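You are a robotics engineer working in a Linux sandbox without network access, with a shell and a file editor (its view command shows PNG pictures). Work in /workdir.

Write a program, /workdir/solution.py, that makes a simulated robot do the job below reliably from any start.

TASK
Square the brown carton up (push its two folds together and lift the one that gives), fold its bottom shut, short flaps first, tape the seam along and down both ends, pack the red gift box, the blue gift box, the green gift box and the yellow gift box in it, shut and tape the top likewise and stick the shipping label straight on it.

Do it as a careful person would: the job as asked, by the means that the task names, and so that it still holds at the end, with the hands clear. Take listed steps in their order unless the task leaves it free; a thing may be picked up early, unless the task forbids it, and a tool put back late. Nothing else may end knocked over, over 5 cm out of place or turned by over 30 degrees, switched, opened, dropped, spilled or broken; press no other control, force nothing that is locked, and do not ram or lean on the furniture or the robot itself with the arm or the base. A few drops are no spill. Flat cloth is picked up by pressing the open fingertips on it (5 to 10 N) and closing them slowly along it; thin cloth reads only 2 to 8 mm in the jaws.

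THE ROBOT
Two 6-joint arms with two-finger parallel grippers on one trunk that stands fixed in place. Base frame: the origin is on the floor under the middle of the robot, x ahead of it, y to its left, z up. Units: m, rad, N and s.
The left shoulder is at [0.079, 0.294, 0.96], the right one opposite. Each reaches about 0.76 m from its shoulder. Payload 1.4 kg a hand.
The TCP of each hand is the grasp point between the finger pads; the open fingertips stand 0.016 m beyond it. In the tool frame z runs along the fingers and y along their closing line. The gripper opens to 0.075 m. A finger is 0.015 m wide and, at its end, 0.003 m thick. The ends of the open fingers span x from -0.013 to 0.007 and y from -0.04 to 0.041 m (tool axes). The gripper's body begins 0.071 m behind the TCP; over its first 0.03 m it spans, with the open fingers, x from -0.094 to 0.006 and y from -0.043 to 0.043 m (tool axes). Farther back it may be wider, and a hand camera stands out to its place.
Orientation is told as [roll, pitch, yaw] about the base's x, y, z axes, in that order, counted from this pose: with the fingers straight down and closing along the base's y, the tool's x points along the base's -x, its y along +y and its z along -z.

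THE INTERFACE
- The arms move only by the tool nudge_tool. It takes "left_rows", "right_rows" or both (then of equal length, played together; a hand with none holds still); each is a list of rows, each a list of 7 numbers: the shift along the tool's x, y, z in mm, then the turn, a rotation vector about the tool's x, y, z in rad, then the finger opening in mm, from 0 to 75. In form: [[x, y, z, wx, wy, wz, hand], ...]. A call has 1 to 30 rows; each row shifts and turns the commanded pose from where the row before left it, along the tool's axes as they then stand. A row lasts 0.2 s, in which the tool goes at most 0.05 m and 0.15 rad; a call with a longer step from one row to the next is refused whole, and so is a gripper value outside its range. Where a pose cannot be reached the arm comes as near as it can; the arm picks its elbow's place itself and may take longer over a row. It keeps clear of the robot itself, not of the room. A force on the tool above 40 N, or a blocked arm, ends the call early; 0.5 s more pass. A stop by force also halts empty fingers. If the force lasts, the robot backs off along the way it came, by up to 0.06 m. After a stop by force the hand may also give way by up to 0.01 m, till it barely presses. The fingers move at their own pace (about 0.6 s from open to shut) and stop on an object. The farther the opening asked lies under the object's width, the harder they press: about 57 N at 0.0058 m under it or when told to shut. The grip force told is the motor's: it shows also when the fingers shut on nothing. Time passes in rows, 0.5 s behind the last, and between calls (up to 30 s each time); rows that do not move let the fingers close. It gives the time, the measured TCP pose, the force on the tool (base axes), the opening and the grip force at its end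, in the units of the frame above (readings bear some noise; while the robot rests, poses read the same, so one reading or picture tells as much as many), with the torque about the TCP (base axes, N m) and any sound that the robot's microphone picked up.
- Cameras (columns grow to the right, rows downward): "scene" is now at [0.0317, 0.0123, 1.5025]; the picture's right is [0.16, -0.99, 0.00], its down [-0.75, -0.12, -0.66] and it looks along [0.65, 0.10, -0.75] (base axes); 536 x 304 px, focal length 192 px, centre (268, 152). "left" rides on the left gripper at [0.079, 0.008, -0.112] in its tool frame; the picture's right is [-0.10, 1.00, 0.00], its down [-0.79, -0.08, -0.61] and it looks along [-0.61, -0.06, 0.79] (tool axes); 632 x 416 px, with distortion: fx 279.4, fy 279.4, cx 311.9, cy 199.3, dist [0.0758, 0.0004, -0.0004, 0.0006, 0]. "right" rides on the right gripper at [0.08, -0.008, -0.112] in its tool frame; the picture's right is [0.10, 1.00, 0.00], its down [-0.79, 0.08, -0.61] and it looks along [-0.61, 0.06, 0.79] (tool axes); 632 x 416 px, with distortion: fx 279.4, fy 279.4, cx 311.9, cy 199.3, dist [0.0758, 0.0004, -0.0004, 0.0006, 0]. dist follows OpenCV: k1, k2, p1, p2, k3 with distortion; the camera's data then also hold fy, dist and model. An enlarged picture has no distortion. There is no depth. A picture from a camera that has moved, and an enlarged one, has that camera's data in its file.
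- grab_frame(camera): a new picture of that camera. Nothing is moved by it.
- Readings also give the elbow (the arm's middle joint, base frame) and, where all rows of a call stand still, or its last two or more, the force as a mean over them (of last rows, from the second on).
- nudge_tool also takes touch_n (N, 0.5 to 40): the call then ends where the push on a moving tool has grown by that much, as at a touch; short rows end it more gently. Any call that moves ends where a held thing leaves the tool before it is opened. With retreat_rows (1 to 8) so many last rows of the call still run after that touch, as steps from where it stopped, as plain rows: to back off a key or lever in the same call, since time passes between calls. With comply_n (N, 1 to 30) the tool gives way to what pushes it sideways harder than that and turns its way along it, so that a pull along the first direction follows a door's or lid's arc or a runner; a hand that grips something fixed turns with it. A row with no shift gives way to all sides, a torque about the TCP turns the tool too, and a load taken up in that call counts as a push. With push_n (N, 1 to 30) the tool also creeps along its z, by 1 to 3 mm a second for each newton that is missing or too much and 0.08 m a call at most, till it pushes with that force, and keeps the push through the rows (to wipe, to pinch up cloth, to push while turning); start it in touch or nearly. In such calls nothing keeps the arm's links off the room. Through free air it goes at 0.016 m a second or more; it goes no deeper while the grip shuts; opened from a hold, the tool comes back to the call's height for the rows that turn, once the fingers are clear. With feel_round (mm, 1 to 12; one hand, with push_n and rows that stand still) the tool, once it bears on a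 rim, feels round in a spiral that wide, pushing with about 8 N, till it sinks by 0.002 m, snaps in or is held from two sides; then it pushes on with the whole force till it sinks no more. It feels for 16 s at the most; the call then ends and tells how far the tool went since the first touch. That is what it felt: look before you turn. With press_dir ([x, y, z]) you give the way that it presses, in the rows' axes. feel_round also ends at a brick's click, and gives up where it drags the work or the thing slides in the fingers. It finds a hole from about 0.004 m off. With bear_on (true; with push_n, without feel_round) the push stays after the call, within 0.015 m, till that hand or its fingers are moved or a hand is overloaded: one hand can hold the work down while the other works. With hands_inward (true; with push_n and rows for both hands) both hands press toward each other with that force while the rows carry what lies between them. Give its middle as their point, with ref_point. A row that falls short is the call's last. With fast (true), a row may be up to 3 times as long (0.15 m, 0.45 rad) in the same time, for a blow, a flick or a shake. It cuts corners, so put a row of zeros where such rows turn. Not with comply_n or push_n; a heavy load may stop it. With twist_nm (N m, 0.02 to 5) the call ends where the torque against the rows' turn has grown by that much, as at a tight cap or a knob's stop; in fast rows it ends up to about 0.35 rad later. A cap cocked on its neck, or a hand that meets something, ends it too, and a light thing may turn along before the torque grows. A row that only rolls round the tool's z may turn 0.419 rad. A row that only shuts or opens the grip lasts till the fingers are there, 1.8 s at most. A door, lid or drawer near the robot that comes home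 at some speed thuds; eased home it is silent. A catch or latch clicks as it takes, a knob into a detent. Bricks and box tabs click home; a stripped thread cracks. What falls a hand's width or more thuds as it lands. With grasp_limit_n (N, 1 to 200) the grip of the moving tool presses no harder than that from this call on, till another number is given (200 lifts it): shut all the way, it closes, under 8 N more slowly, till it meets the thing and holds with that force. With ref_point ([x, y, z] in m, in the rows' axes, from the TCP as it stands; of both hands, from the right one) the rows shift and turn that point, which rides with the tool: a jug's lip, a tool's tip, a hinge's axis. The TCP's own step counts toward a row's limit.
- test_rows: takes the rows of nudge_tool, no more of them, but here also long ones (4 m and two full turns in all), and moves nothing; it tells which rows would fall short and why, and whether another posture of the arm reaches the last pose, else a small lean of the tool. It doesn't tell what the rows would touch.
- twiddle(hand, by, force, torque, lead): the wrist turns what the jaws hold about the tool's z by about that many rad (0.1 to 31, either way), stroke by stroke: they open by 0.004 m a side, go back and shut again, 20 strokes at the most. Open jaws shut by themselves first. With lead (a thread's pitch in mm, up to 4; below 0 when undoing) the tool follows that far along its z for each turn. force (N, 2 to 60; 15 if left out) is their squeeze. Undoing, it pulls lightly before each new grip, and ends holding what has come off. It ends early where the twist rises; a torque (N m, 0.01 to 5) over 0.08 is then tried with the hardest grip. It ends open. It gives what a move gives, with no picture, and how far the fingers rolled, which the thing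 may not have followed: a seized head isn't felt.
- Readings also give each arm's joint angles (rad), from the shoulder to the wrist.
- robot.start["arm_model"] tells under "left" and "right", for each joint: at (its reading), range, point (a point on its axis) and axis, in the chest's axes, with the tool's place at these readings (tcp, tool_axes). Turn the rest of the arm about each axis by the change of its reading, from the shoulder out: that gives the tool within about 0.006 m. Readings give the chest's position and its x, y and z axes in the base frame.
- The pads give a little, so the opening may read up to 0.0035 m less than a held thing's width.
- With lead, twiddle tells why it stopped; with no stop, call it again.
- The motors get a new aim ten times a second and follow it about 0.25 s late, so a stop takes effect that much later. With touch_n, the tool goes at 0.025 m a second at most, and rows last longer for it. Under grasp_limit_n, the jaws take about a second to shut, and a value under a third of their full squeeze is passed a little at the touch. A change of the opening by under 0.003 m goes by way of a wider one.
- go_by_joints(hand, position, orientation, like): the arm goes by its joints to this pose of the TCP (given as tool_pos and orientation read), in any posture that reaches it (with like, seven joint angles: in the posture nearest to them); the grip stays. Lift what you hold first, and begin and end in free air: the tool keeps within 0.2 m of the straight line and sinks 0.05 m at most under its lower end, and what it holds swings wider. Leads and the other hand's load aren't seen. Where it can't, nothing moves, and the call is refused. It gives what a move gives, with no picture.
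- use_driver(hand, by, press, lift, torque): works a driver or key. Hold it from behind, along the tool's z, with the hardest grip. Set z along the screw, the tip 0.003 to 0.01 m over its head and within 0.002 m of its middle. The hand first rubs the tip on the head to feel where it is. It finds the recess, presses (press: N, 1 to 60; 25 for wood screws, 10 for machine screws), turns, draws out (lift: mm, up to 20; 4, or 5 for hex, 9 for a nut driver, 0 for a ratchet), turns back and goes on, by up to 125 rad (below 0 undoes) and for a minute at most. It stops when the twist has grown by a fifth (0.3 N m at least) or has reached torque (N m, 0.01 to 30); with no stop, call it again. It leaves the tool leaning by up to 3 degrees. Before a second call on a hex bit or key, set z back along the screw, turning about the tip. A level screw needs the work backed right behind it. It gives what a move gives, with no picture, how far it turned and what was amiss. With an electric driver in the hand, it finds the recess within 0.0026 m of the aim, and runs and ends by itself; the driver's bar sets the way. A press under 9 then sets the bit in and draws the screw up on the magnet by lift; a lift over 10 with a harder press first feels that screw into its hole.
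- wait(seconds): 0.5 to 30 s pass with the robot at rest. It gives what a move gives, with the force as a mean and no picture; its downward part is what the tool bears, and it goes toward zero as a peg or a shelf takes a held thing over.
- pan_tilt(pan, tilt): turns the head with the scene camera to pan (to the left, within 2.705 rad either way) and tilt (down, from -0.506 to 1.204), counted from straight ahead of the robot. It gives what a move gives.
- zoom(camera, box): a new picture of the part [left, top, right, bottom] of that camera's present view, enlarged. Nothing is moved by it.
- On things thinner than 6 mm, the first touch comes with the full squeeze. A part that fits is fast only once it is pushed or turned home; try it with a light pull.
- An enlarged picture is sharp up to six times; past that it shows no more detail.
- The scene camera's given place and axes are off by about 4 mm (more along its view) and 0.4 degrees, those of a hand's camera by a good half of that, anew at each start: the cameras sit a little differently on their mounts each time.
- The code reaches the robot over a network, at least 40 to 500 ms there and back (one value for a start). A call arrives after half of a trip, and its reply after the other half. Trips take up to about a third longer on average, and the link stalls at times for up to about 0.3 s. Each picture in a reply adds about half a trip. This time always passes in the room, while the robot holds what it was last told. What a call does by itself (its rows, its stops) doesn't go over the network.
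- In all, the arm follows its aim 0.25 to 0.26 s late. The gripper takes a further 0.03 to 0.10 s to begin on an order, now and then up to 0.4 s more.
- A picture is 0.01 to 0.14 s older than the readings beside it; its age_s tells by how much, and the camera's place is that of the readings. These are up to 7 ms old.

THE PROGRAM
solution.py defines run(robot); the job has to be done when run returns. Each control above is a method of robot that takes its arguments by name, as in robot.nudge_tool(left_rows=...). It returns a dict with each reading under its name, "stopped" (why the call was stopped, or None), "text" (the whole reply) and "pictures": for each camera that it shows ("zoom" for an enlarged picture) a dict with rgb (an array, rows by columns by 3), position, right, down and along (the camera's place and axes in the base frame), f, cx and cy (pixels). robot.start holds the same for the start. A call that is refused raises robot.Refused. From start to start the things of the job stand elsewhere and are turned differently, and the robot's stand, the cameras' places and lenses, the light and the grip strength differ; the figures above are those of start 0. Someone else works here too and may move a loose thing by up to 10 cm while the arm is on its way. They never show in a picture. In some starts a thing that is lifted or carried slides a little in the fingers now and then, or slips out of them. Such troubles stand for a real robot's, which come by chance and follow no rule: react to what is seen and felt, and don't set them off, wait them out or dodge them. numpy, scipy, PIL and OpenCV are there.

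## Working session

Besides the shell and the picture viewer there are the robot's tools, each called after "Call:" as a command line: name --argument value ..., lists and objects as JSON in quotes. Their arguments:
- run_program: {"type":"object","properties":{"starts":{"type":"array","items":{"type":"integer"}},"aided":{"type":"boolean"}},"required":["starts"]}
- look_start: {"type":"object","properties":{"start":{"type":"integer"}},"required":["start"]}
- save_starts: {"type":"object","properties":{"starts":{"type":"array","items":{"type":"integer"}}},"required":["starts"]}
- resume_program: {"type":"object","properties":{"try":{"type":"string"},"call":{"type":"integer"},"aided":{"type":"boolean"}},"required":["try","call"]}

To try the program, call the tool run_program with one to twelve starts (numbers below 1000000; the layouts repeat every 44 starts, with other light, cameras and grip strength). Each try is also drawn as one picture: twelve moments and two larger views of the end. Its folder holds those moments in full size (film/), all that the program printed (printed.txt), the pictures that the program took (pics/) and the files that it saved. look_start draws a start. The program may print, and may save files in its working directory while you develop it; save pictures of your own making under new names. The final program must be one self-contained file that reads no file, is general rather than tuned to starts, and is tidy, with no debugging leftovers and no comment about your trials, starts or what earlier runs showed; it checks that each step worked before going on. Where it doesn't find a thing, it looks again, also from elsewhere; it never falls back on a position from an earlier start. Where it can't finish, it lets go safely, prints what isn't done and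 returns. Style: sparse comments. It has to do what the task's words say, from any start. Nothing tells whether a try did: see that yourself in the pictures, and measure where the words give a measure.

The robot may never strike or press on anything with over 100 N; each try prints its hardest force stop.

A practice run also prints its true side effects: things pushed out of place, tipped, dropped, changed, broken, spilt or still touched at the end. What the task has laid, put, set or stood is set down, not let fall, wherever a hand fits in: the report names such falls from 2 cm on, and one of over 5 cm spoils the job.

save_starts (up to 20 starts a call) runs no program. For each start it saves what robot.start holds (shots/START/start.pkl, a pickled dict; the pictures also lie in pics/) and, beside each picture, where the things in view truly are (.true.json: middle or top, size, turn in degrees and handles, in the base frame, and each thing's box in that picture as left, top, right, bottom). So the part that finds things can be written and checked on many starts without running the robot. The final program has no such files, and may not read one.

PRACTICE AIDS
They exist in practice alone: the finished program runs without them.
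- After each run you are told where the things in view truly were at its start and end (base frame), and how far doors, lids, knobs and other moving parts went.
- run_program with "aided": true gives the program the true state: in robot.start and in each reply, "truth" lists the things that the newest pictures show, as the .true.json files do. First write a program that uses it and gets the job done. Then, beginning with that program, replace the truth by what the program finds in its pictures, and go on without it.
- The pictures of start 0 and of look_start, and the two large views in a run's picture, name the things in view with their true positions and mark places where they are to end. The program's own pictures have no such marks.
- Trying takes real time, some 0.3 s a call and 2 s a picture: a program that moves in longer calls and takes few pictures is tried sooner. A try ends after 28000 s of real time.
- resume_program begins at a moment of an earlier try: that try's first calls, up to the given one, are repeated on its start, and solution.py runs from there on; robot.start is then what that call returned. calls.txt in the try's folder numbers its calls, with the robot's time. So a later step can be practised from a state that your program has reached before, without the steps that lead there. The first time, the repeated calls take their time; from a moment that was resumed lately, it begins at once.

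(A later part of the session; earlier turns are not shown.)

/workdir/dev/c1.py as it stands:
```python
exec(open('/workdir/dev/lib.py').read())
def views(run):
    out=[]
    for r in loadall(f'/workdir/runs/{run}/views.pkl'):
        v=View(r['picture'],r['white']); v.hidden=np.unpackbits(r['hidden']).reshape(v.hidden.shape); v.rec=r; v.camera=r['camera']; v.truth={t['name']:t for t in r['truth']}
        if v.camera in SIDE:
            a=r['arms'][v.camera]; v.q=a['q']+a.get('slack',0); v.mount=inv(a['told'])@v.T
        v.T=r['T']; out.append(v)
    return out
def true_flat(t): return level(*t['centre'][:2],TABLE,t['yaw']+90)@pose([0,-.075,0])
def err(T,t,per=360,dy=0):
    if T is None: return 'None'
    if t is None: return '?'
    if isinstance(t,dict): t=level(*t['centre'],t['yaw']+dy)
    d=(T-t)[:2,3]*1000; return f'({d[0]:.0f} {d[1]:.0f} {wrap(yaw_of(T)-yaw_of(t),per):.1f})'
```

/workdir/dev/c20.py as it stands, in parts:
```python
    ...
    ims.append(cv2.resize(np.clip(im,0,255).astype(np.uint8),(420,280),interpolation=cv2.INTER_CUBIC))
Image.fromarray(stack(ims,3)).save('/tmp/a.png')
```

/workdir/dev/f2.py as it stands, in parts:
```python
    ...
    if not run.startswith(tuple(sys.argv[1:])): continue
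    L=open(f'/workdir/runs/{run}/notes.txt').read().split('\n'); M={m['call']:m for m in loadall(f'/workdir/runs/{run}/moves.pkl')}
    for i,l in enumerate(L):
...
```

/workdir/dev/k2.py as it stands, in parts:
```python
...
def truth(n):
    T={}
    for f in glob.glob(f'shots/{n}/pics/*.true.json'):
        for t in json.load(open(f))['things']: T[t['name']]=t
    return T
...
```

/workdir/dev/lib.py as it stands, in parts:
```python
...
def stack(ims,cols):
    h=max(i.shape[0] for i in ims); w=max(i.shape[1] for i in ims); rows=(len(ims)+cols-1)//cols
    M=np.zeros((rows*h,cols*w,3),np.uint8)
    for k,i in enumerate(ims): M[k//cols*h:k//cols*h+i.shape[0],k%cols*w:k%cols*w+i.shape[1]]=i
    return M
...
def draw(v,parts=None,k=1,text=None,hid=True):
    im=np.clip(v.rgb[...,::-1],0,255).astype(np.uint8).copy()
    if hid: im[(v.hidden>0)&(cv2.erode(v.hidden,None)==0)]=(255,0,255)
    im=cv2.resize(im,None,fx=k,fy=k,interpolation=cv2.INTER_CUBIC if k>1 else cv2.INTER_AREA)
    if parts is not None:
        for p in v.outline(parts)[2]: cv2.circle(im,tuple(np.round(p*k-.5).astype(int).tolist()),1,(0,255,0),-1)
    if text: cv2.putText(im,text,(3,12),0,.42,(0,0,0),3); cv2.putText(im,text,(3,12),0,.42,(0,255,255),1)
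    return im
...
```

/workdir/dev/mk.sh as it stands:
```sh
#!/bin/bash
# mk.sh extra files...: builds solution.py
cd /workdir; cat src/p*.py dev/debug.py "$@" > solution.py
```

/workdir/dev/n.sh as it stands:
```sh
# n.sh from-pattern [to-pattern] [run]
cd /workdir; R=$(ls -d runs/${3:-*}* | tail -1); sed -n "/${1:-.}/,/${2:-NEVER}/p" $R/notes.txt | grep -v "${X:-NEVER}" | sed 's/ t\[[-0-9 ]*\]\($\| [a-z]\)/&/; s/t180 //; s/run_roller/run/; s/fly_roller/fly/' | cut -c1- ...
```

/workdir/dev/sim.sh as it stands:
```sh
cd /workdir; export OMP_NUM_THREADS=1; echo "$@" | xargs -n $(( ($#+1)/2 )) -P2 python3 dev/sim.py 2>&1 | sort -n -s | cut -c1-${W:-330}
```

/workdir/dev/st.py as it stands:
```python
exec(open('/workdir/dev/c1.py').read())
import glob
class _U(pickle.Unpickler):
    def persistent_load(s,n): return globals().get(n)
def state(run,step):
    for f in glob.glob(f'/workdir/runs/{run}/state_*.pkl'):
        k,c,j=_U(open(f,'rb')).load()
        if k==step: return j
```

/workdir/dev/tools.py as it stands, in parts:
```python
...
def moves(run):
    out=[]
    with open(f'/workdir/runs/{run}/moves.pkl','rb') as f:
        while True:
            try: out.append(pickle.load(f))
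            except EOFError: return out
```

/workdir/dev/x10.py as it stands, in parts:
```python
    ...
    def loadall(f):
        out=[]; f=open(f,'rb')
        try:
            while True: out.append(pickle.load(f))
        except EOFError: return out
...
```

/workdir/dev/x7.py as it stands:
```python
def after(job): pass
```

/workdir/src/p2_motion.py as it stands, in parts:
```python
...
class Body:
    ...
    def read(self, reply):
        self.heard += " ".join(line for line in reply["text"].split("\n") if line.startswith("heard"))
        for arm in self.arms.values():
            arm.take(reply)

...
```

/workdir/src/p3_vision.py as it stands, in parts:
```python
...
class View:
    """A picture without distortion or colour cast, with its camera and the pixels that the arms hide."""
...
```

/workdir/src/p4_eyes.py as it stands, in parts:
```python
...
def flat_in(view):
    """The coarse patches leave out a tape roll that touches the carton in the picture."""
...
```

```bash
cd /workdir && cat > /tmp/e1.py <<'E'
exec(open('/workdir/dev/st.py').read())
import time
for run in sorted(os.listdir('/workdir/runs')):
    if not run.startswith(('059','055')): continue
    with open(f'/workdir/runs/{run}/views.pkl','rb') as h: rs=[pickle.load(h) for _ in range(2)]
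    r=rs[1]; v=View(r['picture'],r['white']); v.hidden=np.unpackbits(r['hidden']).reshape(v.hidden.shape)
    t0=time.time(); F=flat_in(v); t={t['name']:t for t in r['truth']}
    print(run[9:],err(F,true_flat(t['brown carton'])),f'{time.time()-t0:.1f}s',end='; ')
E
python3 /tmp/e1.py; echo; W=230 bash dev/sim.sh 0 1 2 4 5 6 7 8 9 10 11 12 13 14 15 16 17 18 19 23 25 26 28 | sed 's/park:32\/wall-[0-9]*//; s/take_label:3[14]\/rfeeder[-0-9]*//g'
```

```text
1 (0 2 0.6) 0.2s; 10 (-8 1 -0.5) 0.2s; 11 (-1 -3 -0.5) 0.2s; 12 (-5 2 -0.3) 0.2s; 13 (-5 6 -0.3) 0.2s; 14 (-3 -1 -0.4) 0.2s; 16 (2 -5 -0.7) 0.2s; 17 (5 1 0.5) 0.2s; 18 (4 9 -0.2) 0.2s; 19 (-5 -2 -0.3) 0.2s; 
0 [ 0.42 -0.07] rg []TrbgyT 1031s 386c cpu9   
1 [ 0.42 -0.07] gyr []TrbgyT 1057s 397c cpu9   
2 [0.42 0.01] bgr []TrbgyT 1032s 387c cpu9   
4 [ 0.42 -0.07] ryb []TrbgyT 1075s 407c cpu9    
5 [ 0.42 -0.06] grBb []TrbgyT 1088s 403c cpu10   
6 [ 0.42 -0.07] rgy []TrbgyT 1073s 405c cpu11    
7 [0.42 0.01] ybr []TrbgyT 1047s 397c cpu8   
8 [ 0.42 -0.  ] rb []TrbgyT 1010s 374c cpu8   
9 [ 0.42 -0.07] yrg []TrbgyT 1066s 400c cpu9  raise_fold:52/rgun2  
10 [ 0.42 -0.06] yr []TrbgyT 1032s 388c cpu9    
11 [0.37 0.08] Tgbry []TrbgyTT 1179s 450c cpu11  roll:150/lmargin14 inch:175/Gfit-1 
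12 [ 0.42 -0.07] yg []TrbgyT 1045s 389c cpu9    
13 [ 0.4  -0.05] ygr []TrbgyT 1060s 395c cpu10  fly_roller:164/Gfit-2 inch:175/Gfit-10  
14 [ 0.42 -0.07] yr []TrbgyT 1027s 386c cpu9   
15 [ 0.42 -0.07] rGyg []TrbgyT 1088s 402c cpu11   
16 [ 0.42 -0.07] Tyg []TrbgyTT 1122s 428c cpu10    
17 [ 0.42 -0.07] gbry []TrbgyT 1100s 419c cpu9    
18 [ 0.42 -0.07] byGg []TrbgyT 1088s 408c cpu10    
19 [ 0.42 -0.06]  []TrbgyT 967s 362c cpu8   
23 [ 0.42 -0.07] ybrg []TrbgyT 1106s 419c cpu9    
25 [ 0.42 -0.01] y []TrbgyT 993s 371c cpu8   
26 [ 0.38 -0.06] rGg []TrbgyT 1049s 392c cpu10    
28 [ 0.42 -0.07] y ['green']GgTrbgyT 1052s 389c cpu12  start_long_flap:270/arms11  Traceback (most recent call last):
  File "/tmp/e1.py", line 8, in <module>
    print(run[9:],err(F,true_flat(t['brown carton'])),f'{time.time()-t0:.1f}s',end='; ')
                                  ~^^^^^^^^^^^^^^^^
KeyError: 'brown carton'
```

```bash
cd /workdir && sed -i "s/rs=\[pickle.load(h) for _ in range(2)\]/rs=[pickle.load(h) for _ in range(5)]/; s/r=rs\[1\];/r=[r for r in rs[1:] if any(t['name']=='brown carton' for t in r['truth'])][0];/" /tmp/e1.py && python3 /tmp/e1.py | cut -c200-; bash dev/mk.sh dev/x7.py
```

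```text
) 0.2s; 3 (6 -5 -0.6) 0.3s; 9 (2 3 0.2) 0.2s; 20 (1 -1 0.4) 0.2s; 21 (-5 3 -0.1) 0.2s; 22 (-0 -3 0.2) 0.2s; 23 (1 1 -0.3) 0.2s; 24 (-0 -4 -0.3) 0.2s; 25 (8 5 0.7) 0.2s; 26 (-2 -2 -0.4) 0.2s; 27 (8 -1 -0.3) 0.2s; 28 (4 3 -0.0) 0.2s; 29 (-10 -5 -0.1) 0.1s; 30 (1 2 0.2) 0.2s; 55 (-8 -7 0.1) 0.2s; 
```

Call:
run_program --starts '[21,22,29,30,55,71,67,70,64,60]' --aided true

```text
start 21: the program ran to its end; ended at 1222 s after 587 calls; force stops 0; side effects: none; picture: runs/061_start21/film.png
truly, at the start (base frame, m): brown carton middle [0.429, 0.089, 0.742], turned -78.0 degrees; red gift box middle [0.576, 0.278, 0.756], turned 131.0 degrees; brown carton inside top [0.39, 0.08, 0.818], turned -78.0 degrees; blue gift box middle [0.493, 0.464, 0.756], turned 111.0 degrees; green gift box middle [0.696, 0.013, 0.756], turned 160.0 degrees; yellow gift box middle [0.695, 0.312, 0.756], turned 105.0 degrees; shipping label middle [0.814, -0.167, 0.815], turned -109.0 degrees; brown carton back bottom flap middle [0.378, -0.075, 0.751], turned to 0.0 degrees (shut 90.0, open 0.0); brown carton front bottom flap middle [0.347, 0.071, 0.742], turned to 0.0 degrees (shut 90.0, open 0.0); brown carton left bottom flap middle [0.343, 0.107, 0.748], turned to 0.0 degrees (shut 90.0, open 0.0); brown carton back wall middle [0.46, -0.058, 0.751], turned to 178.0 degrees (shut 90.0, open 0.0); brown carton left wall middle [0.422, 0.123, 0.748], turned to 2.0 degrees (shut 90.0, open 0.0); brown carton back top flap middle [0.542, -0.041, 0.751], turned to 0.0 degrees (shut 90.0, open 0.0); brown carton front top flap middle [0.511, 0.106, 0.742], turned to 0.0 degrees (shut 90.0, open 0.0); brown carton left top flap middle [0.5, 0.139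, 0.748], turned to 0.0 degrees (shut 90.0, open 0.0)
truly, at the end (base frame, m): brown carton middle [0.39, 0.067, 0.787], turned 23.0 degrees; green gift box middle [0.463, -0.032, 0.762], turned -66.0 degrees; yellow gift box middle [0.43, 0.037, 0.762], turned -66.0 degrees; shipping label middle [0.814, -0.167, 0.815], turned -109.0 degrees
truly, parts that move: brown carton back bottom flap turns from 90 (shut) to 0 (open) degrees: 0 at the start, 0 to 90.3 on the way, 90 at the end; brown carton front bottom flap turns from 90 (shut) to 0 (open) degrees: 0 at the start, -2.4 to 90.3 on the way, 90 at the end; brown carton left bottom flap turns from 90 (shut) to 0 (open) degrees: 0 at the start, 0 to 133.7 on the way, 89.7 at the end; brown carton back wall turns from 90 (shut) to 0 (open) degrees: 178 at the start, 45 to 178 on the way, 91.7 at the end; brown carton left wall turns from 90 (shut) to 0 (open) degrees: 2 at the start, 2 to 135 on the way, 88.3 at the end; brown carton back top flap turns from 90 (shut) to 0 (open) degrees: 0 at the start, -1.7 to 90.3 on the way, 54.1 at the end; brown carton front top flap turns from 90 (shut) to 0 (open) degrees: 0 at the start, -2.2 to 89.2 on the way, 52.2 at the end; brown carton left top flap turns from 90 (shut) to 0 (open) degrees: 0 at the start, -2.4 to 118.4 on the way, 88.3 at the end
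Could not tape the top: the tape gun has slipped out of the fingers.
Could not tape the top: the tape gun is not to be seen.
Could not tape the top: the tape gun is not to be seen.
GAVE UP at 18

start 22: the program ran to its end; ended at 841 s after 441 calls; force stops 0; side effects: none; picture: runs/061_start22/film.png
truly, at the start (base frame, m): brown carton middle [0.422, -0.099, 0.742], turned -72.0 degrees; red gift box middle [0.342, 0.268, 0.756], turned 60.0 degrees; brown carton inside top [0.384, -0.112, 0.818], turned -72.0 degrees; blue gift box middle [0.549, 0.268, 0.756], turned -153.0 degrees; green gift box middle [0.68, 0.008, 0.756], turned 48.0 degrees; yellow gift box middle [0.471, 0.15, 0.756], turned 5.0 degrees; shipping label middle [0.655, -0.342, 0.815], turned -94.0 degrees; brown carton left bottom flap middle [0.335, -0.091, 0.748], turned to 0.0 degrees (shut 90.0, open 0.0); brown carton front bottom flap middle [0.342, -0.126, 0.742], turned to 0.0 degrees (shut 90.0, open 0.0); brown carton left wall middle [0.411, -0.066, 0.748], turned to 2.0 degrees (shut 90.0, open 0.0); brown carton back bottom flap middle [0.389, -0.268, 0.751], turned to 0.0 degrees (shut 90.0, open 0.0); brown carton left top flap middle [0.486, -0.041, 0.748], turned to 0.0 degrees (shut 90.0, open 0.0); brown carton front top flap middle [0.501, -0.073, 0.742], turned to 0.0 degrees (shut 90.0, open 0.0); brown carton back wall middle [0.468, -0.242, 0.751], turned to 178.0 degrees (shut 90.0, open 0.0); brown carton back top flap middle [0.548, -0.216, 0.751], turned to 0.0 degrees (shut 90.0, open 0.0)
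truly, at the end (base frame, m): brown carton middle [0.316, 0.047, 0.788], turned 89.0 degrees; red gift box middle [0.433, -0.009, 0.763], turned -6.0 degrees; blue gift box middle [0.354, -0.011, 0.763], turned -172.0 degrees; green gift box middle [0.423, 0.076, 0.763], turned -1.0 degrees; yellow gift box middle [0.403, 0.457, 0.756], turned 91.0 degrees; shipping label middle [0.655, -0.342, 0.815], turned -94.0 degrees; brown carton right top flap middle [0.394, 0.161, 0.867], turned to -0.9 degrees (shut 90.0, open 0.0); brown carton right wall middle [0.394, 0.16, 0.788], turned to 87.8 degrees (shut 90.0, open 0.0); brown carton front top flap middle [0.315, 0.047, 0.871], turned to -1.4 degrees (shut 90.0, open 0.0); brown carton left top flap middle [0.391, -0.064, 0.867], turned to -1.5 degrees (shut 90.0, open 0.0); brown carton back top flap middle [0.47, 0.05, 0.871], turned to -0.7 degrees (shut 90.0, open 0.0)
truly, parts that move: brown carton left bottom flap turns from 90 (shut) to 0 (open) degrees: 0 at the start, 0 to 135.1 on the way, 89.8 at the end; brown carton front bottom flap turns from 90 (shut) to 0 (open) degrees: 0 at the start, -0.9 to 90.3 on the way, 90.1 at the end; brown carton left wall turns from 90 (shut) to 0 (open) degrees: 2 at the start, 2 to 135 on the way, 87.8 at the end; brown carton back bottom flap turns from 90 (shut) to 0 (open) degrees: 0 at the start, 0 to 90.3 on the way, 89.9 at the end; brown carton left top flap turns from 90 (shut) to 0 (open) degrees: 0 at the start, -2.9 to 0 on the way, -1.5 at the end; brown carton front top flap turns from 90 (shut) to 0 (open) degrees: 0 at the start, -3.6 to 2.3 on the way, -1.4 at the end; brown carton back wall turns from 90 (shut) to 0 (open) degrees: 178 at the start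, 45 to 178 on the way, 92.2 at the end; brown carton back top flap turns from 90 (shut) to 0 (open) degrees: 0 at the start, -1.5 to 2.1 on the way, -0.7 at the end
Could not pack the yellow gift box: the yellow gift box does not go into the carton.
Could not pack the yellow gift box: the yellow gift box does not go into the carton.
Could not pack the yellow gift box: the yellow gift box does not go into the carton.
GAVE UP at 14

start 29: the program ran to its end; ended at 1450 s after 622 calls; force stops 0; side effects: none; picture: runs/061_start29/film.png
truly, at the start (base frame, m): brown carton middle [0.275, 0.179, 0.742], turned -79.0 degrees; red gift box middle [0.274, 0.388, 0.756], turned 22.0 degrees; brown carton inside top [0.236, 0.171, 0.818], turned -79.0 degrees; blue gift box middle [0.349, 0.545, 0.756], turned 74.0 degrees; green gift box middle [0.545, 0.265, 0.756], turned 138.0 degrees; yellow gift box middle [0.515, 0.381, 0.756], turned -115.0 degrees; shipping label middle [0.676, -0.209, 0.815], turned -112.0 degrees; brown carton back wall middle [0.304, 0.032, 0.751], turned to 178.0 degrees (shut 90.0, open 0.0); brown carton back bottom flap middle [0.222, 0.015, 0.751], turned to 0.0 degrees (shut 90.0, open 0.0); brown carton back top flap middle [0.386, 0.048, 0.751], turned to 0.0 degrees (shut 90.0, open 0.0); brown carton front bottom flap middle [0.192, 0.162, 0.742], turned to 0.0 degrees (shut 90.0, open 0.0); brown carton left wall middle [0.268, 0.213, 0.748], turned to 2.0 degrees (shut 90.0, open 0.0); brown carton left bottom flap middle [0.189, 0.198, 0.748], turned to 0.0 degrees (shut 90.0, open 0.0); brown carton front top flap middle [0.357, 0.195, 0.742], turned to 0.0 degrees (shut 90.0, open 0.0);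 brown carton left top flap middle [0.346, 0.229, 0.748], turned to 0.0 degrees (shut 90.0, open 0.0); red tape gun middle [0.401, -0.224, 0.769], turned 16.0 degrees
truly, at the end (base frame, m): brown carton middle [0.377, 0.082, 0.787], turned 21.0 degrees; yellow gift box middle [0.417, 0.05, 0.762], turned -68.0 degrees; shipping label middle [0.417, -0.016, 0.835], turned -69.0 degrees; red tape gun middle [0.399, -0.225, 0.769], turned 16.0 degrees
truly, parts that move: brown carton back wall turns from 90 (shut) to 0 (open) degrees: 178 at the start, 45 to 178 on the way, 91.4 at the end; brown carton back bottom flap turns from 90 (shut) to 0 (open) degrees: 0 at the start, 0 to 90.3 on the way, 90 at the end; brown carton back top flap turns from 90 (shut) to 0 (open) degrees: 0 at the start, -1.5 to 90.3 on the way, 90.3 at the end; brown carton front bottom flap turns from 90 (shut) to 0 (open) degrees: 0 at the start, 0 to 90.2 on the way, 90 at the end; brown carton left wall turns from 90 (shut) to 0 (open) degrees: 2 at the start, 2 to 135 on the way, 88.6 at the end; brown carton left bottom flap turns from 90 (shut) to 0 (open) degrees: 0 at the start, 0 to 132.4 on the way, 89.7 at the end; brown carton front top flap turns from 90 (shut) to 0 (open) degrees: 0 at the start, -2.9 to 90.3 on the way, 90.2 at the end; brown carton left top flap turns from 90 (shut) to 0 (open) degrees: 0 at the start, -1.9 to 119.9 on the way, 89.9 at the end

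start 30: the program ran to its end; ended at 1274 s after 595 calls; force stops 0; side effects: none; picture: runs/061_start30/film.png
truly, at the start (base frame, m): brown carton middle [0.388, -0.105, 0.742], turned -63.0 degrees; red gift box middle [0.357, 0.296, 0.756], turned -164.0 degrees; brown carton inside top [0.353, -0.123, 0.818], turned -63.0 degrees; blue gift box middle [0.469, 0.162, 0.756], turned 42.0 degrees; green gift box middle [0.598, 0.033, 0.756], turned 175.0 degrees; yellow gift box middle [0.347, 0.127, 0.756], turned -52.0 degrees; shipping label middle [0.694, -0.303, 0.815], turned -114.0 degrees; brown carton left bottom flap middle [0.301, -0.11, 0.748], turned to 0.0 degrees (shut 90.0, open 0.0); brown carton front bottom flap middle [0.313, -0.143, 0.742], turned to 0.0 degrees (shut 90.0, open 0.0); brown carton left wall middle [0.372, -0.074, 0.748], turned to 2.0 degrees (shut 90.0, open 0.0); brown carton back bottom flap middle [0.381, -0.277, 0.751], turned to 0.0 degrees (shut 90.0, open 0.0); brown carton back wall middle [0.456, -0.239, 0.751], turned to 178.0 degrees (shut 90.0, open 0.0); brown carton left top flap middle [0.443, -0.038, 0.748], turned to 0.0 degrees (shut 90.0, open 0.0); brown carton front top flap middle [0.463, -0.068, 0.742], turned to 0.0 degrees (shut 90.0, open 0.0); brown carton back top flap middle [0.53, -0.201, 0.751], turned to 0.0 degrees (shut 90.0, open 0.0); red tape gun middle [0.457, -0.429, 0.769], turned 23.0 degrees
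truly, at the end (base frame, m): brown carton middle [0.37, 0.075, 0.787], turned 21.0 degrees; yellow gift box middle [0.412, 0.046, 0.762], turned 111.0 degrees; shipping label middle [0.405, -0.025, 0.835], turned -69.0 degrees; red tape gun middle [0.457, -0.432, 0.769], turned 22.0 degrees
truly, parts that move: brown carton left bottom flap turns from 90 (shut) to 0 (open) degrees: 0 at the start, 0 to 130.9 on the way, 89.7 at the end; brown carton front bottom flap turns from 90 (shut) to 0 (open) degrees: 0 at the start, -0.9 to 90.3 on the way, 90 at the end; brown carton left wall turns from 90 (shut) to 0 (open) degrees: 2 at the start, 2 to 135 on the way, 89.5 at the end; brown carton back bottom flap turns from 90 (shut) to 0 (open) degrees: 0 at the start, 0 to 90.3 on the way, 90 at the end; brown carton back wall turns from 90 (shut) to 0 (open) degrees: 178 at the start, 45 to 178 on the way, 90.5 at the end; brown carton left top flap turns from 90 (shut) to 0 (open) degrees: 0 at the start, -2.7 to 118.4 on the way, 89.9 at the end; brown carton front top flap turns from 90 (shut) to 0 (open) degrees: 0 at the start, -4.6 to 90.3 on the way, 90.2 at the end; brown carton back top flap turns from 90 (shut) to 0 (open) degrees: 0 at the start, -0.6 to 90.3 on the way, 90.2 at the end

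start 55: the program ran to its end; ended at 1407 s after 722 calls; force stops 0; side effects: none; picture: runs/061_start55/film.png
truly, at the start (base frame, m): brown carton middle [0.419, 0.139, 0.742], turned -79.0 degrees; red gift box middle [0.342, 0.478, 0.756], turned 157.0 degrees; brown carton inside top [0.381, 0.132, 0.818], turned -79.0 degrees; blue gift box middle [0.198, 0.501, 0.756], turned 155.0 degrees; green gift box middle [0.359, 0.362, 0.756], turned 118.0 degrees; yellow gift box middle [0.518, 0.315, 0.756], turned 89.0 degrees; shipping label middle [0.555, -0.182, 0.815], turned -108.0 degrees; brown carton back bottom flap middle [0.365, -0.023, 0.751], turned to 0.0 degrees (shut 90.0, open 0.0); brown carton front bottom flap middle [0.337, 0.124, 0.742], turned to 0.0 degrees (shut 90.0, open 0.0); brown carton left bottom flap middle [0.334, 0.159, 0.748], turned to 0.0 degrees (shut 90.0, open 0.0); brown carton back wall middle [0.447, -0.008, 0.751], turned to 178.0 degrees (shut 90.0, open 0.0); brown carton left wall middle [0.413, 0.174, 0.748], turned to 2.0 degrees (shut 90.0, open 0.0); brown carton back top flap middle [0.53, 0.008, 0.751], turned to 0.0 degrees (shut 90.0, open 0.0); brown carton left top flap middle [0.491, 0.189, 0.748], turned to 0.0 degrees (shut 90.0, open 0.0); brown carton front top flap middle [0.502, 0.155, 0.742], turned to 0.0 degrees (shut 90.0, open 0.0); label feeder middle [0.58, -0.19, 0.777], turned -108.0 degrees
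truly, at the end (base frame, m): yellow gift box middle [0.403, 0.107, 0.762], turned -68.0 degrees; shipping label middle [0.399, 0.046, 0.835], turned -68.0 degrees; red tape gun middle [0.353, -0.351, 0.769], turned 0.0 degrees; brown carton front top flap middle [0.373, 0.105, 0.833], turned to 90.2 degrees (shut 90.0, open 0.0)
truly, parts that move: brown carton back bottom flap turns from 90 (shut) to 0 (open) degrees: 0 at the start, 0 to 90.3 on the way, 90 at the end; brown carton front bottom flap turns from 90 (shut) to 0 (open) degrees: 0 at the start, 0 to 90.3 on the way, 90 at the end; brown carton left bottom flap turns from 90 (shut) to 0 (open) degrees: 0 at the start, 0 to 139.2 on the way, 89.7 at the end; brown carton back wall turns from 90 (shut) to 0 (open) degrees: 178 at the start, 45 to 178 on the way, 90.6 at the end; brown carton left wall turns from 90 (shut) to 0 (open) degrees: 2 at the start, 2 to 135 on the way, 89.4 at the end; brown carton back top flap turns from 90 (shut) to 0 (open) degrees: 0 at the start, -1.3 to 90.3 on the way, 90.2 at the end; brown carton left top flap turns from 90 (shut) to 0 (open) degrees: 0 at the start, -1.2 to 121.1 on the way, 89.9 at the end; brown carton front top flap turns from 90 (shut) to 0 (open) degrees: 0 at the start, -2.2 to 90.3 on the way, 90.2 at the end
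Could not tape the top: the tape does not take hold.

start 71: the program ran to its end; ended at 1157 s after 576 calls; force stops 0; side effects: none; picture: runs/061_start71/film.png
truly, at the start (base frame, m): brown carton middle [0.419, -0.026, 0.742], turned -88.0 degrees; red gift box middle [0.395, 0.196, 0.756], turned 49.0 degrees; brown carton inside top [0.379, -0.028, 0.818], turned -88.0 degrees; blue gift box middle [0.395, 0.357, 0.756], turned -80.0 degrees; green gift box middle [0.551, 0.203, 0.756], turned -69.0 degrees; yellow gift box middle [0.573, 0.392, 0.756], turned -58.0 degrees; shipping label middle [0.755, -0.225, 0.815], turned -82.0 degrees; brown carton right bottom flap middle [0.347, -0.214, 0.744], turned to -0.0 degrees (shut 90.0, open 0.0); red tape gun middle [0.504, -0.362, 0.769], turned -3.0 degrees; brown carton back bottom flap middle [0.341, -0.179, 0.751], turned to 0.0 degrees (shut 90.0, open 0.0); brown carton right wall middle [0.426, -0.211, 0.744], turned to 2.0 degrees (shut 90.0, open 0.0); brown carton back wall middle [0.425, -0.176, 0.751], turned to 178.0 degrees (shut 90.0, open 0.0); brown carton back top flap middle [0.509, -0.172, 0.751], turned to 0.0 degrees (shut 90.0, open 0.0)
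truly, at the end (base frame, m): brown carton middle [0.38, 0.079, 0.787], turned 21.0 degrees; yellow gift box middle [0.417, 0.043, 0.762], turned 111.0 degrees; shipping label middle [0.418, -0.017, 0.835], turned -69.0 degrees; red tape gun middle [0.502, -0.36, 0.769], turned -3.0 degrees
truly, parts that move: brown carton right bottom flap turns from 90 (shut) to 0 (open) degrees: -0 at the start, -0 to 134.6 on the way, 89.7 at the end; brown carton back bottom flap turns from 90 (shut) to 0 (open) degrees: 0 at the start, -0.4 to 90.3 on the way, 90 at the end; brown carton right wall turns from 90 (shut) to 0 (open) degrees: 2 at the start, 2 to 93.5 on the way, 89.8 at the end; brown carton back wall turns from 90 (shut) to 0 (open) degrees: 178 at the start, 45 to 178 on the way, 90.2 at the end; brown carton back top flap turns from 90 (shut) to 0 (open) degrees: 0 at the start, -1.4 to 90.3 on the way, 90.2 at the end; brown carton front bottom flap turns from 90 (shut) to 0 (open) degrees: 0 at the start, -0.7 to 90.3 on the way, 90 at the end; brown carton left bottom flap turns from 90 (shut) to 0 (open) degrees: 0 at the start, 0 to 135.2 on the way, 89.7 at the end; brown carton left wall turns from 90 (shut) to 0 (open) degrees: 2 at the start, 2 to 135 on the way, 89.8 at the end

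start 67: the program ran to its end; ended at 713 s after 367 calls; force stops 1, the hardest at 40 N; side effects: none; picture: runs/061_start67/film.png
truly, at the start (base frame, m): brown carton middle [0.371, -0.129, 0.742], turned -82.0 degrees; red gift box middle [0.537, 0.135, 0.756], turned -3.0 degrees; brown carton inside top [0.332, -0.135, 0.818], turned -82.0 degrees; blue gift box middle [0.402, 0.198, 0.756], turned 7.0 degrees; green gift box middle [0.66, 0.024, 0.756], turned 110.0 degrees; yellow gift box middle [0.547, 0.29, 0.756], turned -43.0 degrees; shipping label middle [0.752, -0.387, 0.815], turned -110.0 degrees; brown carton left bottom flap middle [0.287, -0.105, 0.748], turned to 0.0 degrees (shut 90.0, open 0.0); brown carton left wall middle [0.366, -0.094, 0.748], turned to 2.0 degrees (shut 90.0, open 0.0); brown carton front bottom flap middle [0.288, -0.141, 0.742], turned to 0.0 degrees (shut 90.0, open 0.0); brown carton left top flap middle [0.446, -0.083, 0.748], turned to 0.0 degrees (shut 90.0, open 0.0); brown carton front top flap middle [0.454, -0.118, 0.742], turned to 0.0 degrees (shut 90.0, open 0.0); brown carton back bottom flap middle [0.309, -0.289, 0.751], turned to 0.0 degrees (shut 90.0, open 0.0); brown carton back wall middle [0.392, -0.278, 0.751], turned to 178.0 degrees (shut 90.0, open 0.0); brown carton back top flap middle [0.475, -0.266, 0.751], turned to 0.0 degrees (shut 90.0, open 0.0)
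truly, at the end (base frame, m): brown carton middle [0.348, 0.076, 0.861], turned -172.0 degrees; red gift box middle [0.538, 0.304, 0.756], turned -91.0 degrees; brown carton inside top [0.359, 0.0, 0.901], turned -172.0 degrees; blue gift box middle [0.536, 0.409, 0.756], turned 90.0 degrees; green gift box middle [0.349, 0.283, 0.756], turned 59.0 degrees; yellow gift box middle [0.346, 0.406, 0.756], turned -91.0 degrees; shipping label middle [0.752, -0.387, 0.815], turned -110.0 degrees; brown carton front bottom flap middle [0.352, 0.046, 0.93], turned to 52.7 degrees (shut 90.0, open 0.0); brown carton back bottom flap middle [0.366, -0.046, 0.93], turned to 53.1 degrees (shut 90.0, open 0.0); brown carton back wall middle [0.37, -0.076, 0.861], turned to 90.0 degrees (shut 90.0, open 0.0); brown carton right bottom flap middle [0.286, -0.011, 0.905], turned to 87.2 degrees (shut 90.0, open 0.0); brown carton left bottom flap middle [0.432, 0.011, 0.905], turned to 87.3 degrees (shut 90.0, open 0.0)
truly, parts that move: brown carton left bottom flap turns from 90 (shut) to 0 (open) degrees: 0 at the start, 0 to 135.7 on the way, 87.3 at the end; brown carton left wall turns from 90 (shut) to 0 (open) degrees: 2 at the start, 2 to 135 on the way, 90 at the end; brown carton front bottom flap turns from 90 (shut) to 0 (open) degrees: 0 at the start, -0.7 to 90 on the way, 52.7 at the end; brown carton left top flap turns from 90 (shut) to 0 (open) degrees: 0 at the start, 0 to 0.1 on the way, 0.1 at the end; brown carton front top flap turns from 90 (shut) to 0 (open) degrees: 0 at the start, -1.1 to 3.4 on the way, 0.4 at the end; brown carton back bottom flap turns from 90 (shut) to 0 (open) degrees: 0 at the start, 0 to 90.3 on the way, 53.1 at the end; brown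 carton back wall turns from 90 (shut) to 0 (open) degrees: 178 at the start, 45 to 178 on the way, 90 at the end; brown carton back top flap turns from 90 (shut) to 0 (open) degrees: 0 at the start, -1.6 to 3.9 on the way, 1.2 at the end
Could not square the carton: a move was stopped (stopped in row 4 (left hand): the force on the tool passed its limit at 40 N (the readings are from after the stop); the commanded pose is now the measured one).
Could not tape the bottom: the tape gun has slipped out of the fingers.
Could not tape the bottom: the tape gun is not to be seen.
Could not tape the bottom: the tape gun is not to be seen.
GAVE UP at 7

start 70: the program ran to its end; ended at 1138 s after 556 calls; force stops 0; side effects: none; picture: runs/061_start70/film.png
truly, at the start (base frame, m): brown carton middle [0.346, 0.052, 0.742], turned -64.0 degrees; red gift box middle [0.619, 0.182, 0.756], turned 57.0 degrees; brown carton inside top [0.31, 0.035, 0.818], turned -64.0 degrees; blue gift box middle [0.361, 0.389, 0.756], turned 58.0 degrees; green gift box middle [0.626, 0.059, 0.756], turned -41.0 degrees; yellow gift box middle [0.453, 0.274, 0.756], turned 127.0 degrees; shipping label middle [0.612, -0.2, 0.815], turned -58.0 degrees; red tape gun middle [0.477, -0.424, 0.769], turned 1.0 degrees; brown carton right bottom flap middle [0.354, -0.149, 0.744], turned to -0.0 degrees (shut 90.0, open 0.0); brown carton back bottom flap middle [0.335, -0.119, 0.751], turned to 0.0 degrees (shut 90.0, open 0.0); brown carton back wall middle [0.411, -0.083, 0.751], turned to 178.0 degrees (shut 90.0, open 0.0); label feeder middle [0.634, -0.186, 0.777], turned -58.0 degrees
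truly, at the end (base frame, m): brown carton middle [0.376, 0.078, 0.787], turned 20.0 degrees; yellow gift box middle [0.415, 0.044, 0.762], turned -68.0 degrees; shipping label middle [0.409, -0.021, 0.835], turned -70.0 degrees; red tape gun middle [0.474, -0.431, 0.769], turned 0.0 degrees
truly, parts that move: brown carton right bottom flap turns from 90 (shut) to 0 (open) degrees: -0 at the start, -0 to 130.1 on the way, 89.7 at the end; brown carton back bottom flap turns from 90 (shut) to 0 (open) degrees: 0 at the start, 0 to 90.3 on the way, 90 at the end; brown carton back wall turns from 90 (shut) to 0 (open) degrees: 178 at the start, 45 to 178 on the way, 91.4 at the end; brown carton left bottom flap turns from 90 (shut) to 0 (open) degrees: 0 at the start, 0 to 134.6 on the way, 89.7 at the end; brown carton front bottom flap turns from 90 (shut) to 0 (open) degrees: 0 at the start, 0 to 90.3 on the way, 90 at the end; brown carton left wall turns from 90 (shut) to 0 (open) degrees: 2 at the start, 2 to 135 on the way, 88.6 at the end; brown carton left top flap turns from 90 (shut) to 0 (open) degrees: 0 at the start, -2.3 to 120.1 on the way, 89.9 at the end; brown carton front top flap turns from 90 (shut) to 0 (open) degrees: 0 at the start, -4.3 to 90.3 on the way, 90.2 at the end

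start 64: the program ran to its end; ended at 1230 s after 605 calls; force stops 0; side effects: none; picture: runs/061_start64/film.png
truly, at the start (base frame, m): brown carton middle [0.365, 0.101, 0.742], turned -98.0 degrees; red gift box middle [0.591, 0.386, 0.756], turned 73.0 degrees; brown carton inside top [0.326, 0.107, 0.818], turned -98.0 degrees; blue gift box middle [0.355, 0.352, 0.756], turned 108.0 degrees; green gift box middle [0.586, 0.501, 0.756], turned 16.0 degrees; yellow gift box middle [0.592, 0.224, 0.756], turned 48.0 degrees; shipping label middle [0.659, -0.251, 0.815], turned -117.0 degrees; brown carton back bottom flap middle [0.262, -0.036, 0.751], turned to 0.0 degrees (shut 90.0, open 0.0); brown carton back wall middle [0.345, -0.047, 0.751], turned to 178.0 degrees (shut 90.0, open 0.0); brown carton front bottom flap middle [0.282, 0.113, 0.742], turned to 0.0 degrees (shut 90.0, open 0.0); brown carton left bottom flap middle [0.29, 0.147, 0.748], turned to 0.0 degrees (shut 90.0, open 0.0); brown carton back top flap middle [0.428, -0.058, 0.751], turned to 0.0 degrees (shut 90.0, open 0.0); brown carton left wall middle [0.369, 0.136, 0.748], turned to 2.0 degrees (shut 90.0, open 0.0); brown carton front top flap middle [0.448, 0.09, 0.742], turned to 0.0 degrees (shut 90.0, open 0.0); brown carton left top flap middle [0.449, 0.126, 0.748], turned to 0.0 degrees (shut 90.0, open 0.0); red tape gun middle [0.428, -0.267, 0.769], turned 12.0 degrees
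truly, at the end (base frame, m): brown carton middle [0.362, 0.084, 0.787], turned 21.0 degrees; yellow gift box middle [0.398, 0.051, 0.762], turned 112.0 degrees; shipping label middle [0.4, -0.008, 0.836], turned -68.0 degrees; red tape gun middle [0.418, -0.266, 0.769], turned 11.0 degrees
truly, parts that move: brown carton back bottom flap turns from 90 (shut) to 0 (open) degrees: 0 at the start, 0 to 90.3 on the way, 90 at the end; brown carton back wall turns from 90 (shut) to 0 (open) degrees: 178 at the start, 45 to 178 on the way, 92.6 at the end; brown carton front bottom flap turns from 90 (shut) to 0 (open) degrees: 0 at the start, 0 to 90.4 on the way, 90 at the end; brown carton left bottom flap turns from 90 (shut) to 0 (open) degrees: 0 at the start, 0 to 127.8 on the way, 89.7 at the end; brown carton back top flap turns from 90 (shut) to 0 (open) degrees: 0 at the start, -1 to 90.3 on the way, 89.8 at the end; brown carton left wall turns from 90 (shut) to 0 (open) degrees: 2 at the start, 2 to 135 on the way, 87.4 at the end; brown carton front top flap turns from 90 (shut) to 0 (open) degrees: 0 at the start, -2.7 to 89.4 on the way, 89.3 at the end; brown carton left top flap turns from 90 (shut) to 0 (open) degrees: 0 at the start, -1.7 to 118.5 on the way, 89.7 at the end

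start 60: the program ran to its end; ended at 1095 s after 558 calls; force stops 1, the hardest at 40 N; side effects: none; picture: runs/061_start60/film.png
truly, at the start (base frame, m): brown carton middle [0.374, 0.057, 0.742], turned -14.0 degrees; red gift box middle [0.616, 0.304, 0.756], turned -86.0 degrees; brown carton inside top [0.364, 0.019, 0.818], turned -14.0 degrees; blue gift box middle [0.339, 0.305, 0.756], turned 81.0 degrees; green gift box middle [0.501, 0.222, 0.756], turned -14.0 degrees; yellow gift box middle [0.52, 0.392, 0.756], turned 78.0 degrees; shipping label middle [0.717, -0.185, 0.815], turned -100.0 degrees; brown carton left bottom flap middle [0.32, -0.011, 0.748], turned to 0.0 degrees (shut 90.0, open 0.0); brown carton front bottom flap middle [0.353, -0.024, 0.742], turned to 0.0 degrees (shut 90.0, open 0.0); brown carton left wall middle [0.34, 0.066, 0.748], turned to 2.0 degrees (shut 90.0, open 0.0); brown carton left top flap middle [0.36, 0.144, 0.748], turned to 0.0 degrees (shut 90.0, open 0.0); brown carton front top flap middle [0.395, 0.139, 0.742], turned to 0.0 degrees (shut 90.0, open 0.0); brown carton back bottom flap middle [0.499, -0.061, 0.751], turned to 0.0 degrees (shut 90.0, open 0.0); brown carton back wall middle [0.519, 0.02, 0.751], turned to 178.0 degrees (shut 90.0, open 0.0); brown carton back top flap middle [0.54, 0.101, 0.751], turned to 0.0 degrees (shut 90.0, open 0.0); red tape gun middle [0.493, -0.259, 0.769], turned 25.0 degrees
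truly, at the end (base frame, m): brown carton middle [0.249, -0.179, 0.788], turned 92.0 degrees; red gift box middle [0.358, -0.237, 0.763], turned 180.0 degrees; brown carton inside top [0.326, -0.177, 0.748], turned 92.0 degrees; blue gift box middle [0.555, 0.533, 0.756], turned 71.0 degrees; green gift box middle [0.296, 0.394, 0.756], turned -91.0 degrees; yellow gift box middle [0.295, 0.511, 0.756], turned 90.0 degrees; shipping label middle [0.717, -0.185, 0.815], turned -100.0 degrees; brown carton left top flap middle [0.33, -0.288, 0.867], turned to -1.4 degrees (shut 90.0, open 0.0); brown carton back top flap middle [0.402, -0.172, 0.871], turned to 1.0 degrees (shut 90.0, open 0.0); brown carton front top flap middle [0.25, -0.179, 0.871], turned to 0.5 degrees (shut 90.0, open 0.0); brown carton left wall middle [0.329, -0.287, 0.788], turned to 88.8 degrees (shut 90.0, open 0.0); brown carton right top flap middle [0.323, -0.065, 0.867], turned to 1.4 degrees (shut 90.0, open 0.0); brown carton back wall middle [0.403, -0.172, 0.787], turned to 91.2 degrees (shut 90.0, open 0.0); brown carton left bottom flap middle [0.327, -0.249, 0.746], turned to 89.8 degrees (shut 90.0, open 0.0)
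truly, parts that move: brown carton left bottom flap turns from 90 (shut) to 0 (open) degrees: 0 at the start, 0 to 132.9 on the way, 89.8 at the end; brown carton front bottom flap turns from 90 (shut) to 0 (open) degrees: 0 at the start, 0 to 90.3 on the way, 90.2 at the end; brown carton left wall turns from 90 (shut) to 0 (open) degrees: 2 at the start, 2 to 135 on the way, 88.8 at the end; brown carton left top flap turns from 90 (shut) to 0 (open) degrees: 0 at the start, -1.4 to 0.5 on the way, -1.4 at the end; brown carton front top flap turns from 90 (shut) to 0 (open) degrees: 0 at the start, -3.3 to 2 on the way, 0.5 at the end; brown carton back bottom flap turns from 90 (shut) to 0 (open) degrees: 0 at the start, 0 to 90.3 on the way, 89.9 at the end; brown carton back wall turns from 90 (shut) to 0 (open) degrees: 178 at the start, 45 to 178 on the way, 91.2 at the end; brown carton back top flap turns from 90 (shut) to 0 (open) degrees: 0 at the start, -0.9 to 2.4 on the way, 1 at the end
Could not square the carton: a move was stopped (stopped in row 4 (left hand): the force on the tool passed its limit at 40 N (the readings are from after the stop); the commanded pose is now the measured one).
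Could not pack the blue gift box: the carton is no longer where it was.
Could not pack the blue gift box: the blue gift box does not go into the carton.
Could not pack the blue gift box: the left hand cannot reach its work.
GAVE UP at 12
```

```bash
cd /workdir; X="park" W=125 bash dev/n.sh "== 18" "FAILED" 061_start21 | tail -14; echo; X="park" W=125 bash dev/n.sh "== 7" "FAILED" 061_start67 | tail -14;  cat > /tmp/e1.py <<'E'
exec(open('/workdir/dev/st.py').read())
import re
ims=[]
for run in ('061_start21','061_start67'):
    L=open(f'/workdir/runs/{run}/notes.txt').read(); c=int(re.findall(r'#(\d+)',L[:L.index('FAILED tape')])[-1])
    vs=[v for v in views(run) if c-8<v.rec['call']<c+25]
    print([(v.rec['call'],[v.truth['red tape gun'][k] for k in ('centre','yaw','tilt')]) for v in vs if 'red tape gun' in v.truth])
    print([(m['call'],m['time'],[(t['centre'],t['yaw'],t['tilt']) for t in m['truth'] if t['name']=='red tape gun']) for m in loadall(f'/workdir/runs/{run}/moves.pkl') if c-8<m['call']<c+4])
    ims+=[draw(v,k=.8,text=str(v.rec['call'])) for v in [v for v in vs if v.camera=='scene'][:3]]
cv2.imwrite('/tmp/a.png',stack(ims,3))
E
rm -f /tmp/a.png; python3 /tmp/e1.py
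```

```text
== 18 tape the top @485 1055s
   found tape gun (535 -362 769) 17
 #487 take_gun:1543 r(496 -391 827) e(-6 0 -2) F(2 -1 1) w60 B(420 -2 787) y22 t0 w88 b[90 - 90 90] t[90 90 - 90]
 #489 take_gun:1551 r(506 -390 792) e(-3 -0 -2) F(-1 0 -1) w60 B(420 -2 787) y22 t0 w88 b[90 90 90 90] t[90 90 - 90]
 #490 take_gun:1552 r(506 -390 748) e(-4 -1 -1) F(-2 0 2) w60 B(420 -2 787) y22 t0 w88 b[90 90 90 90] t[90 90 - 90]
 #491 take_gun:1553 r(508 -391 748) e(-1 -1 -1) F(-1 -0 0) w60 B(420 -2 787) y22 t0 w88 b[90 90 90 90] t[90 90 - 90]
 #492 take_gun:1554 r(508 -391 748) e(-1 -1 -1) F(-2 1 -0) w22 B(420 -2 787) y22 t0 w88 b[90 90 90 90] t[90 90 - 90]
 #493 take_gun:1558 r(692 -368 864) e(-0 -1 -5) F(0 0 -6) w22 B(420 -2 787) y22 t0 w88 b[90 90 90 90] t[90 90 - 90]
 #494 tape_seam:1746 r(682 -407 899) e(4 -2 9) F(5 -2 -4) w22 B(420 -2 787) y22 t0 w88 b[90 90 90 90] t[90 90 - 90]
   > stopped in row 10 (right hand): the held thing left the tool; the commanded pose is now the measured one
 #497 tape_seam:1750 r(685 -255 957) e(4 3 6) F(1 0 -1) w0 B(420 -2 787) y22 t0 w88 b[90 90 90 90] t[90 90 - 89]
 #498 tape_seam:1750 r(560 67 911) e(3 11 30) F(-3 -1 -1) w0 B(420 -2 787) y22 t0 w88 b[90 90 90 90] t[90 90 - 90]
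FAILED tape the top Trouble('the tape gun has slipped out of the fingers') tape_seam:1751 sg:2052 see_gun:1604 need_gun:1520

== 7 tape the bottom @257 544s
   found tape gun (520 -481 769) 35
 #259 take_gun:1543 r(496 -517 827) e(-2 2 -2) F(1 -0 -0) w60 B(382 -7 861) y16 w88 b[90 - 90 90]
 #261 take_gun:1551 r(499 -518 793) e(-1 1 -1) F(-2 1 0) w60 B(382 -7 862) y16 w88 b[90 - 90 90]
 #262 take_gun:1552 r(497 -516 746) e(-3 2 -3) F(-1 1 -0) w60 B(382 -7 862) y16 w88 b[90 - 90 90]
 #263 take_gun:1553 r(499 -517 748) e(-1 1 -1) F(-0 -1 -0) w60 B(382 -7 862) y16 w88 b[90 - 90 90]
 #264 take_gun:1554 r(499 -519 749) e(-1 -0 -0) F(2 -1 -0) w22 B(382 -7 862) y16 w88 b[90 - 90 90]
 #265 take_gun:1558 r(667 -441 865) e(0 -0 -4) F(-1 0 -7) w22 B(382 -7 862) y16 w88 b[90 - 90 90]
 #266 tape_seam:1746 r(637 -402 883) e(-3 3 -7) F(4 -1 -4) w22 B(382 -7 862) y16 w88 b[90 - 90 90]
   > stopped in row 16 (right hand): the held thing left the tool; the commanded pose is now the measured one
 #269 tape_seam:1750 r(623 -119 979) e(2 4 5) F(-1 0 -0) w0 B(376 -3 862) y18 w88 b[90 - 90 90]
 #270 tape_seam:1750 r(535 48 983) e(10 11 29) F(0 -0 -1) w0 B(376 -3 862) y18 w88 b[90 - 90 90]
FAILED tape the bottom Trouble('the tape gun has slipped out of the fingers') tape_seam:1751 sg:2052 see_gun:1604 need_gun:15
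[]
[(491, 1065.9, [([0.537, -0.367, 0.769], 17.0, 0)]), (492, 1067.6, [([0.537, -0.367, 0.769], 17.0, 0)]), (493, 1070.0, [([0.538, -0.367, 0.864], 17.0, 0)]), (494, 1071.2, [([0.529, -0.389, 0.896], 10.0, 1)]), (497, 1075.6, []), (498, 1079.1, []), (500, 1080.9, []), (501, 1082.2, [])]
[]
[(263, 555.5, [([0.521, -0.481, 0.769], 35.0, 0)]), (264, 557.2, [([0.521, -0.481, 0.769], 35.0, 0)]), (265, 559.8, [([0.52, -0.48, 0.864], 35.0, 0)]), (266, 562.3, [([0.486, -0.379, 0.885], 11.0, 1)]), (269, 568.0, [([0.573, -0.064, 0.767], 100.0, 176)]), (270, 570.5, [([0.573, -0.064, 0.767], 100.0, 176)]), (272, 572.5, []), (273, 573.8, [])]
```

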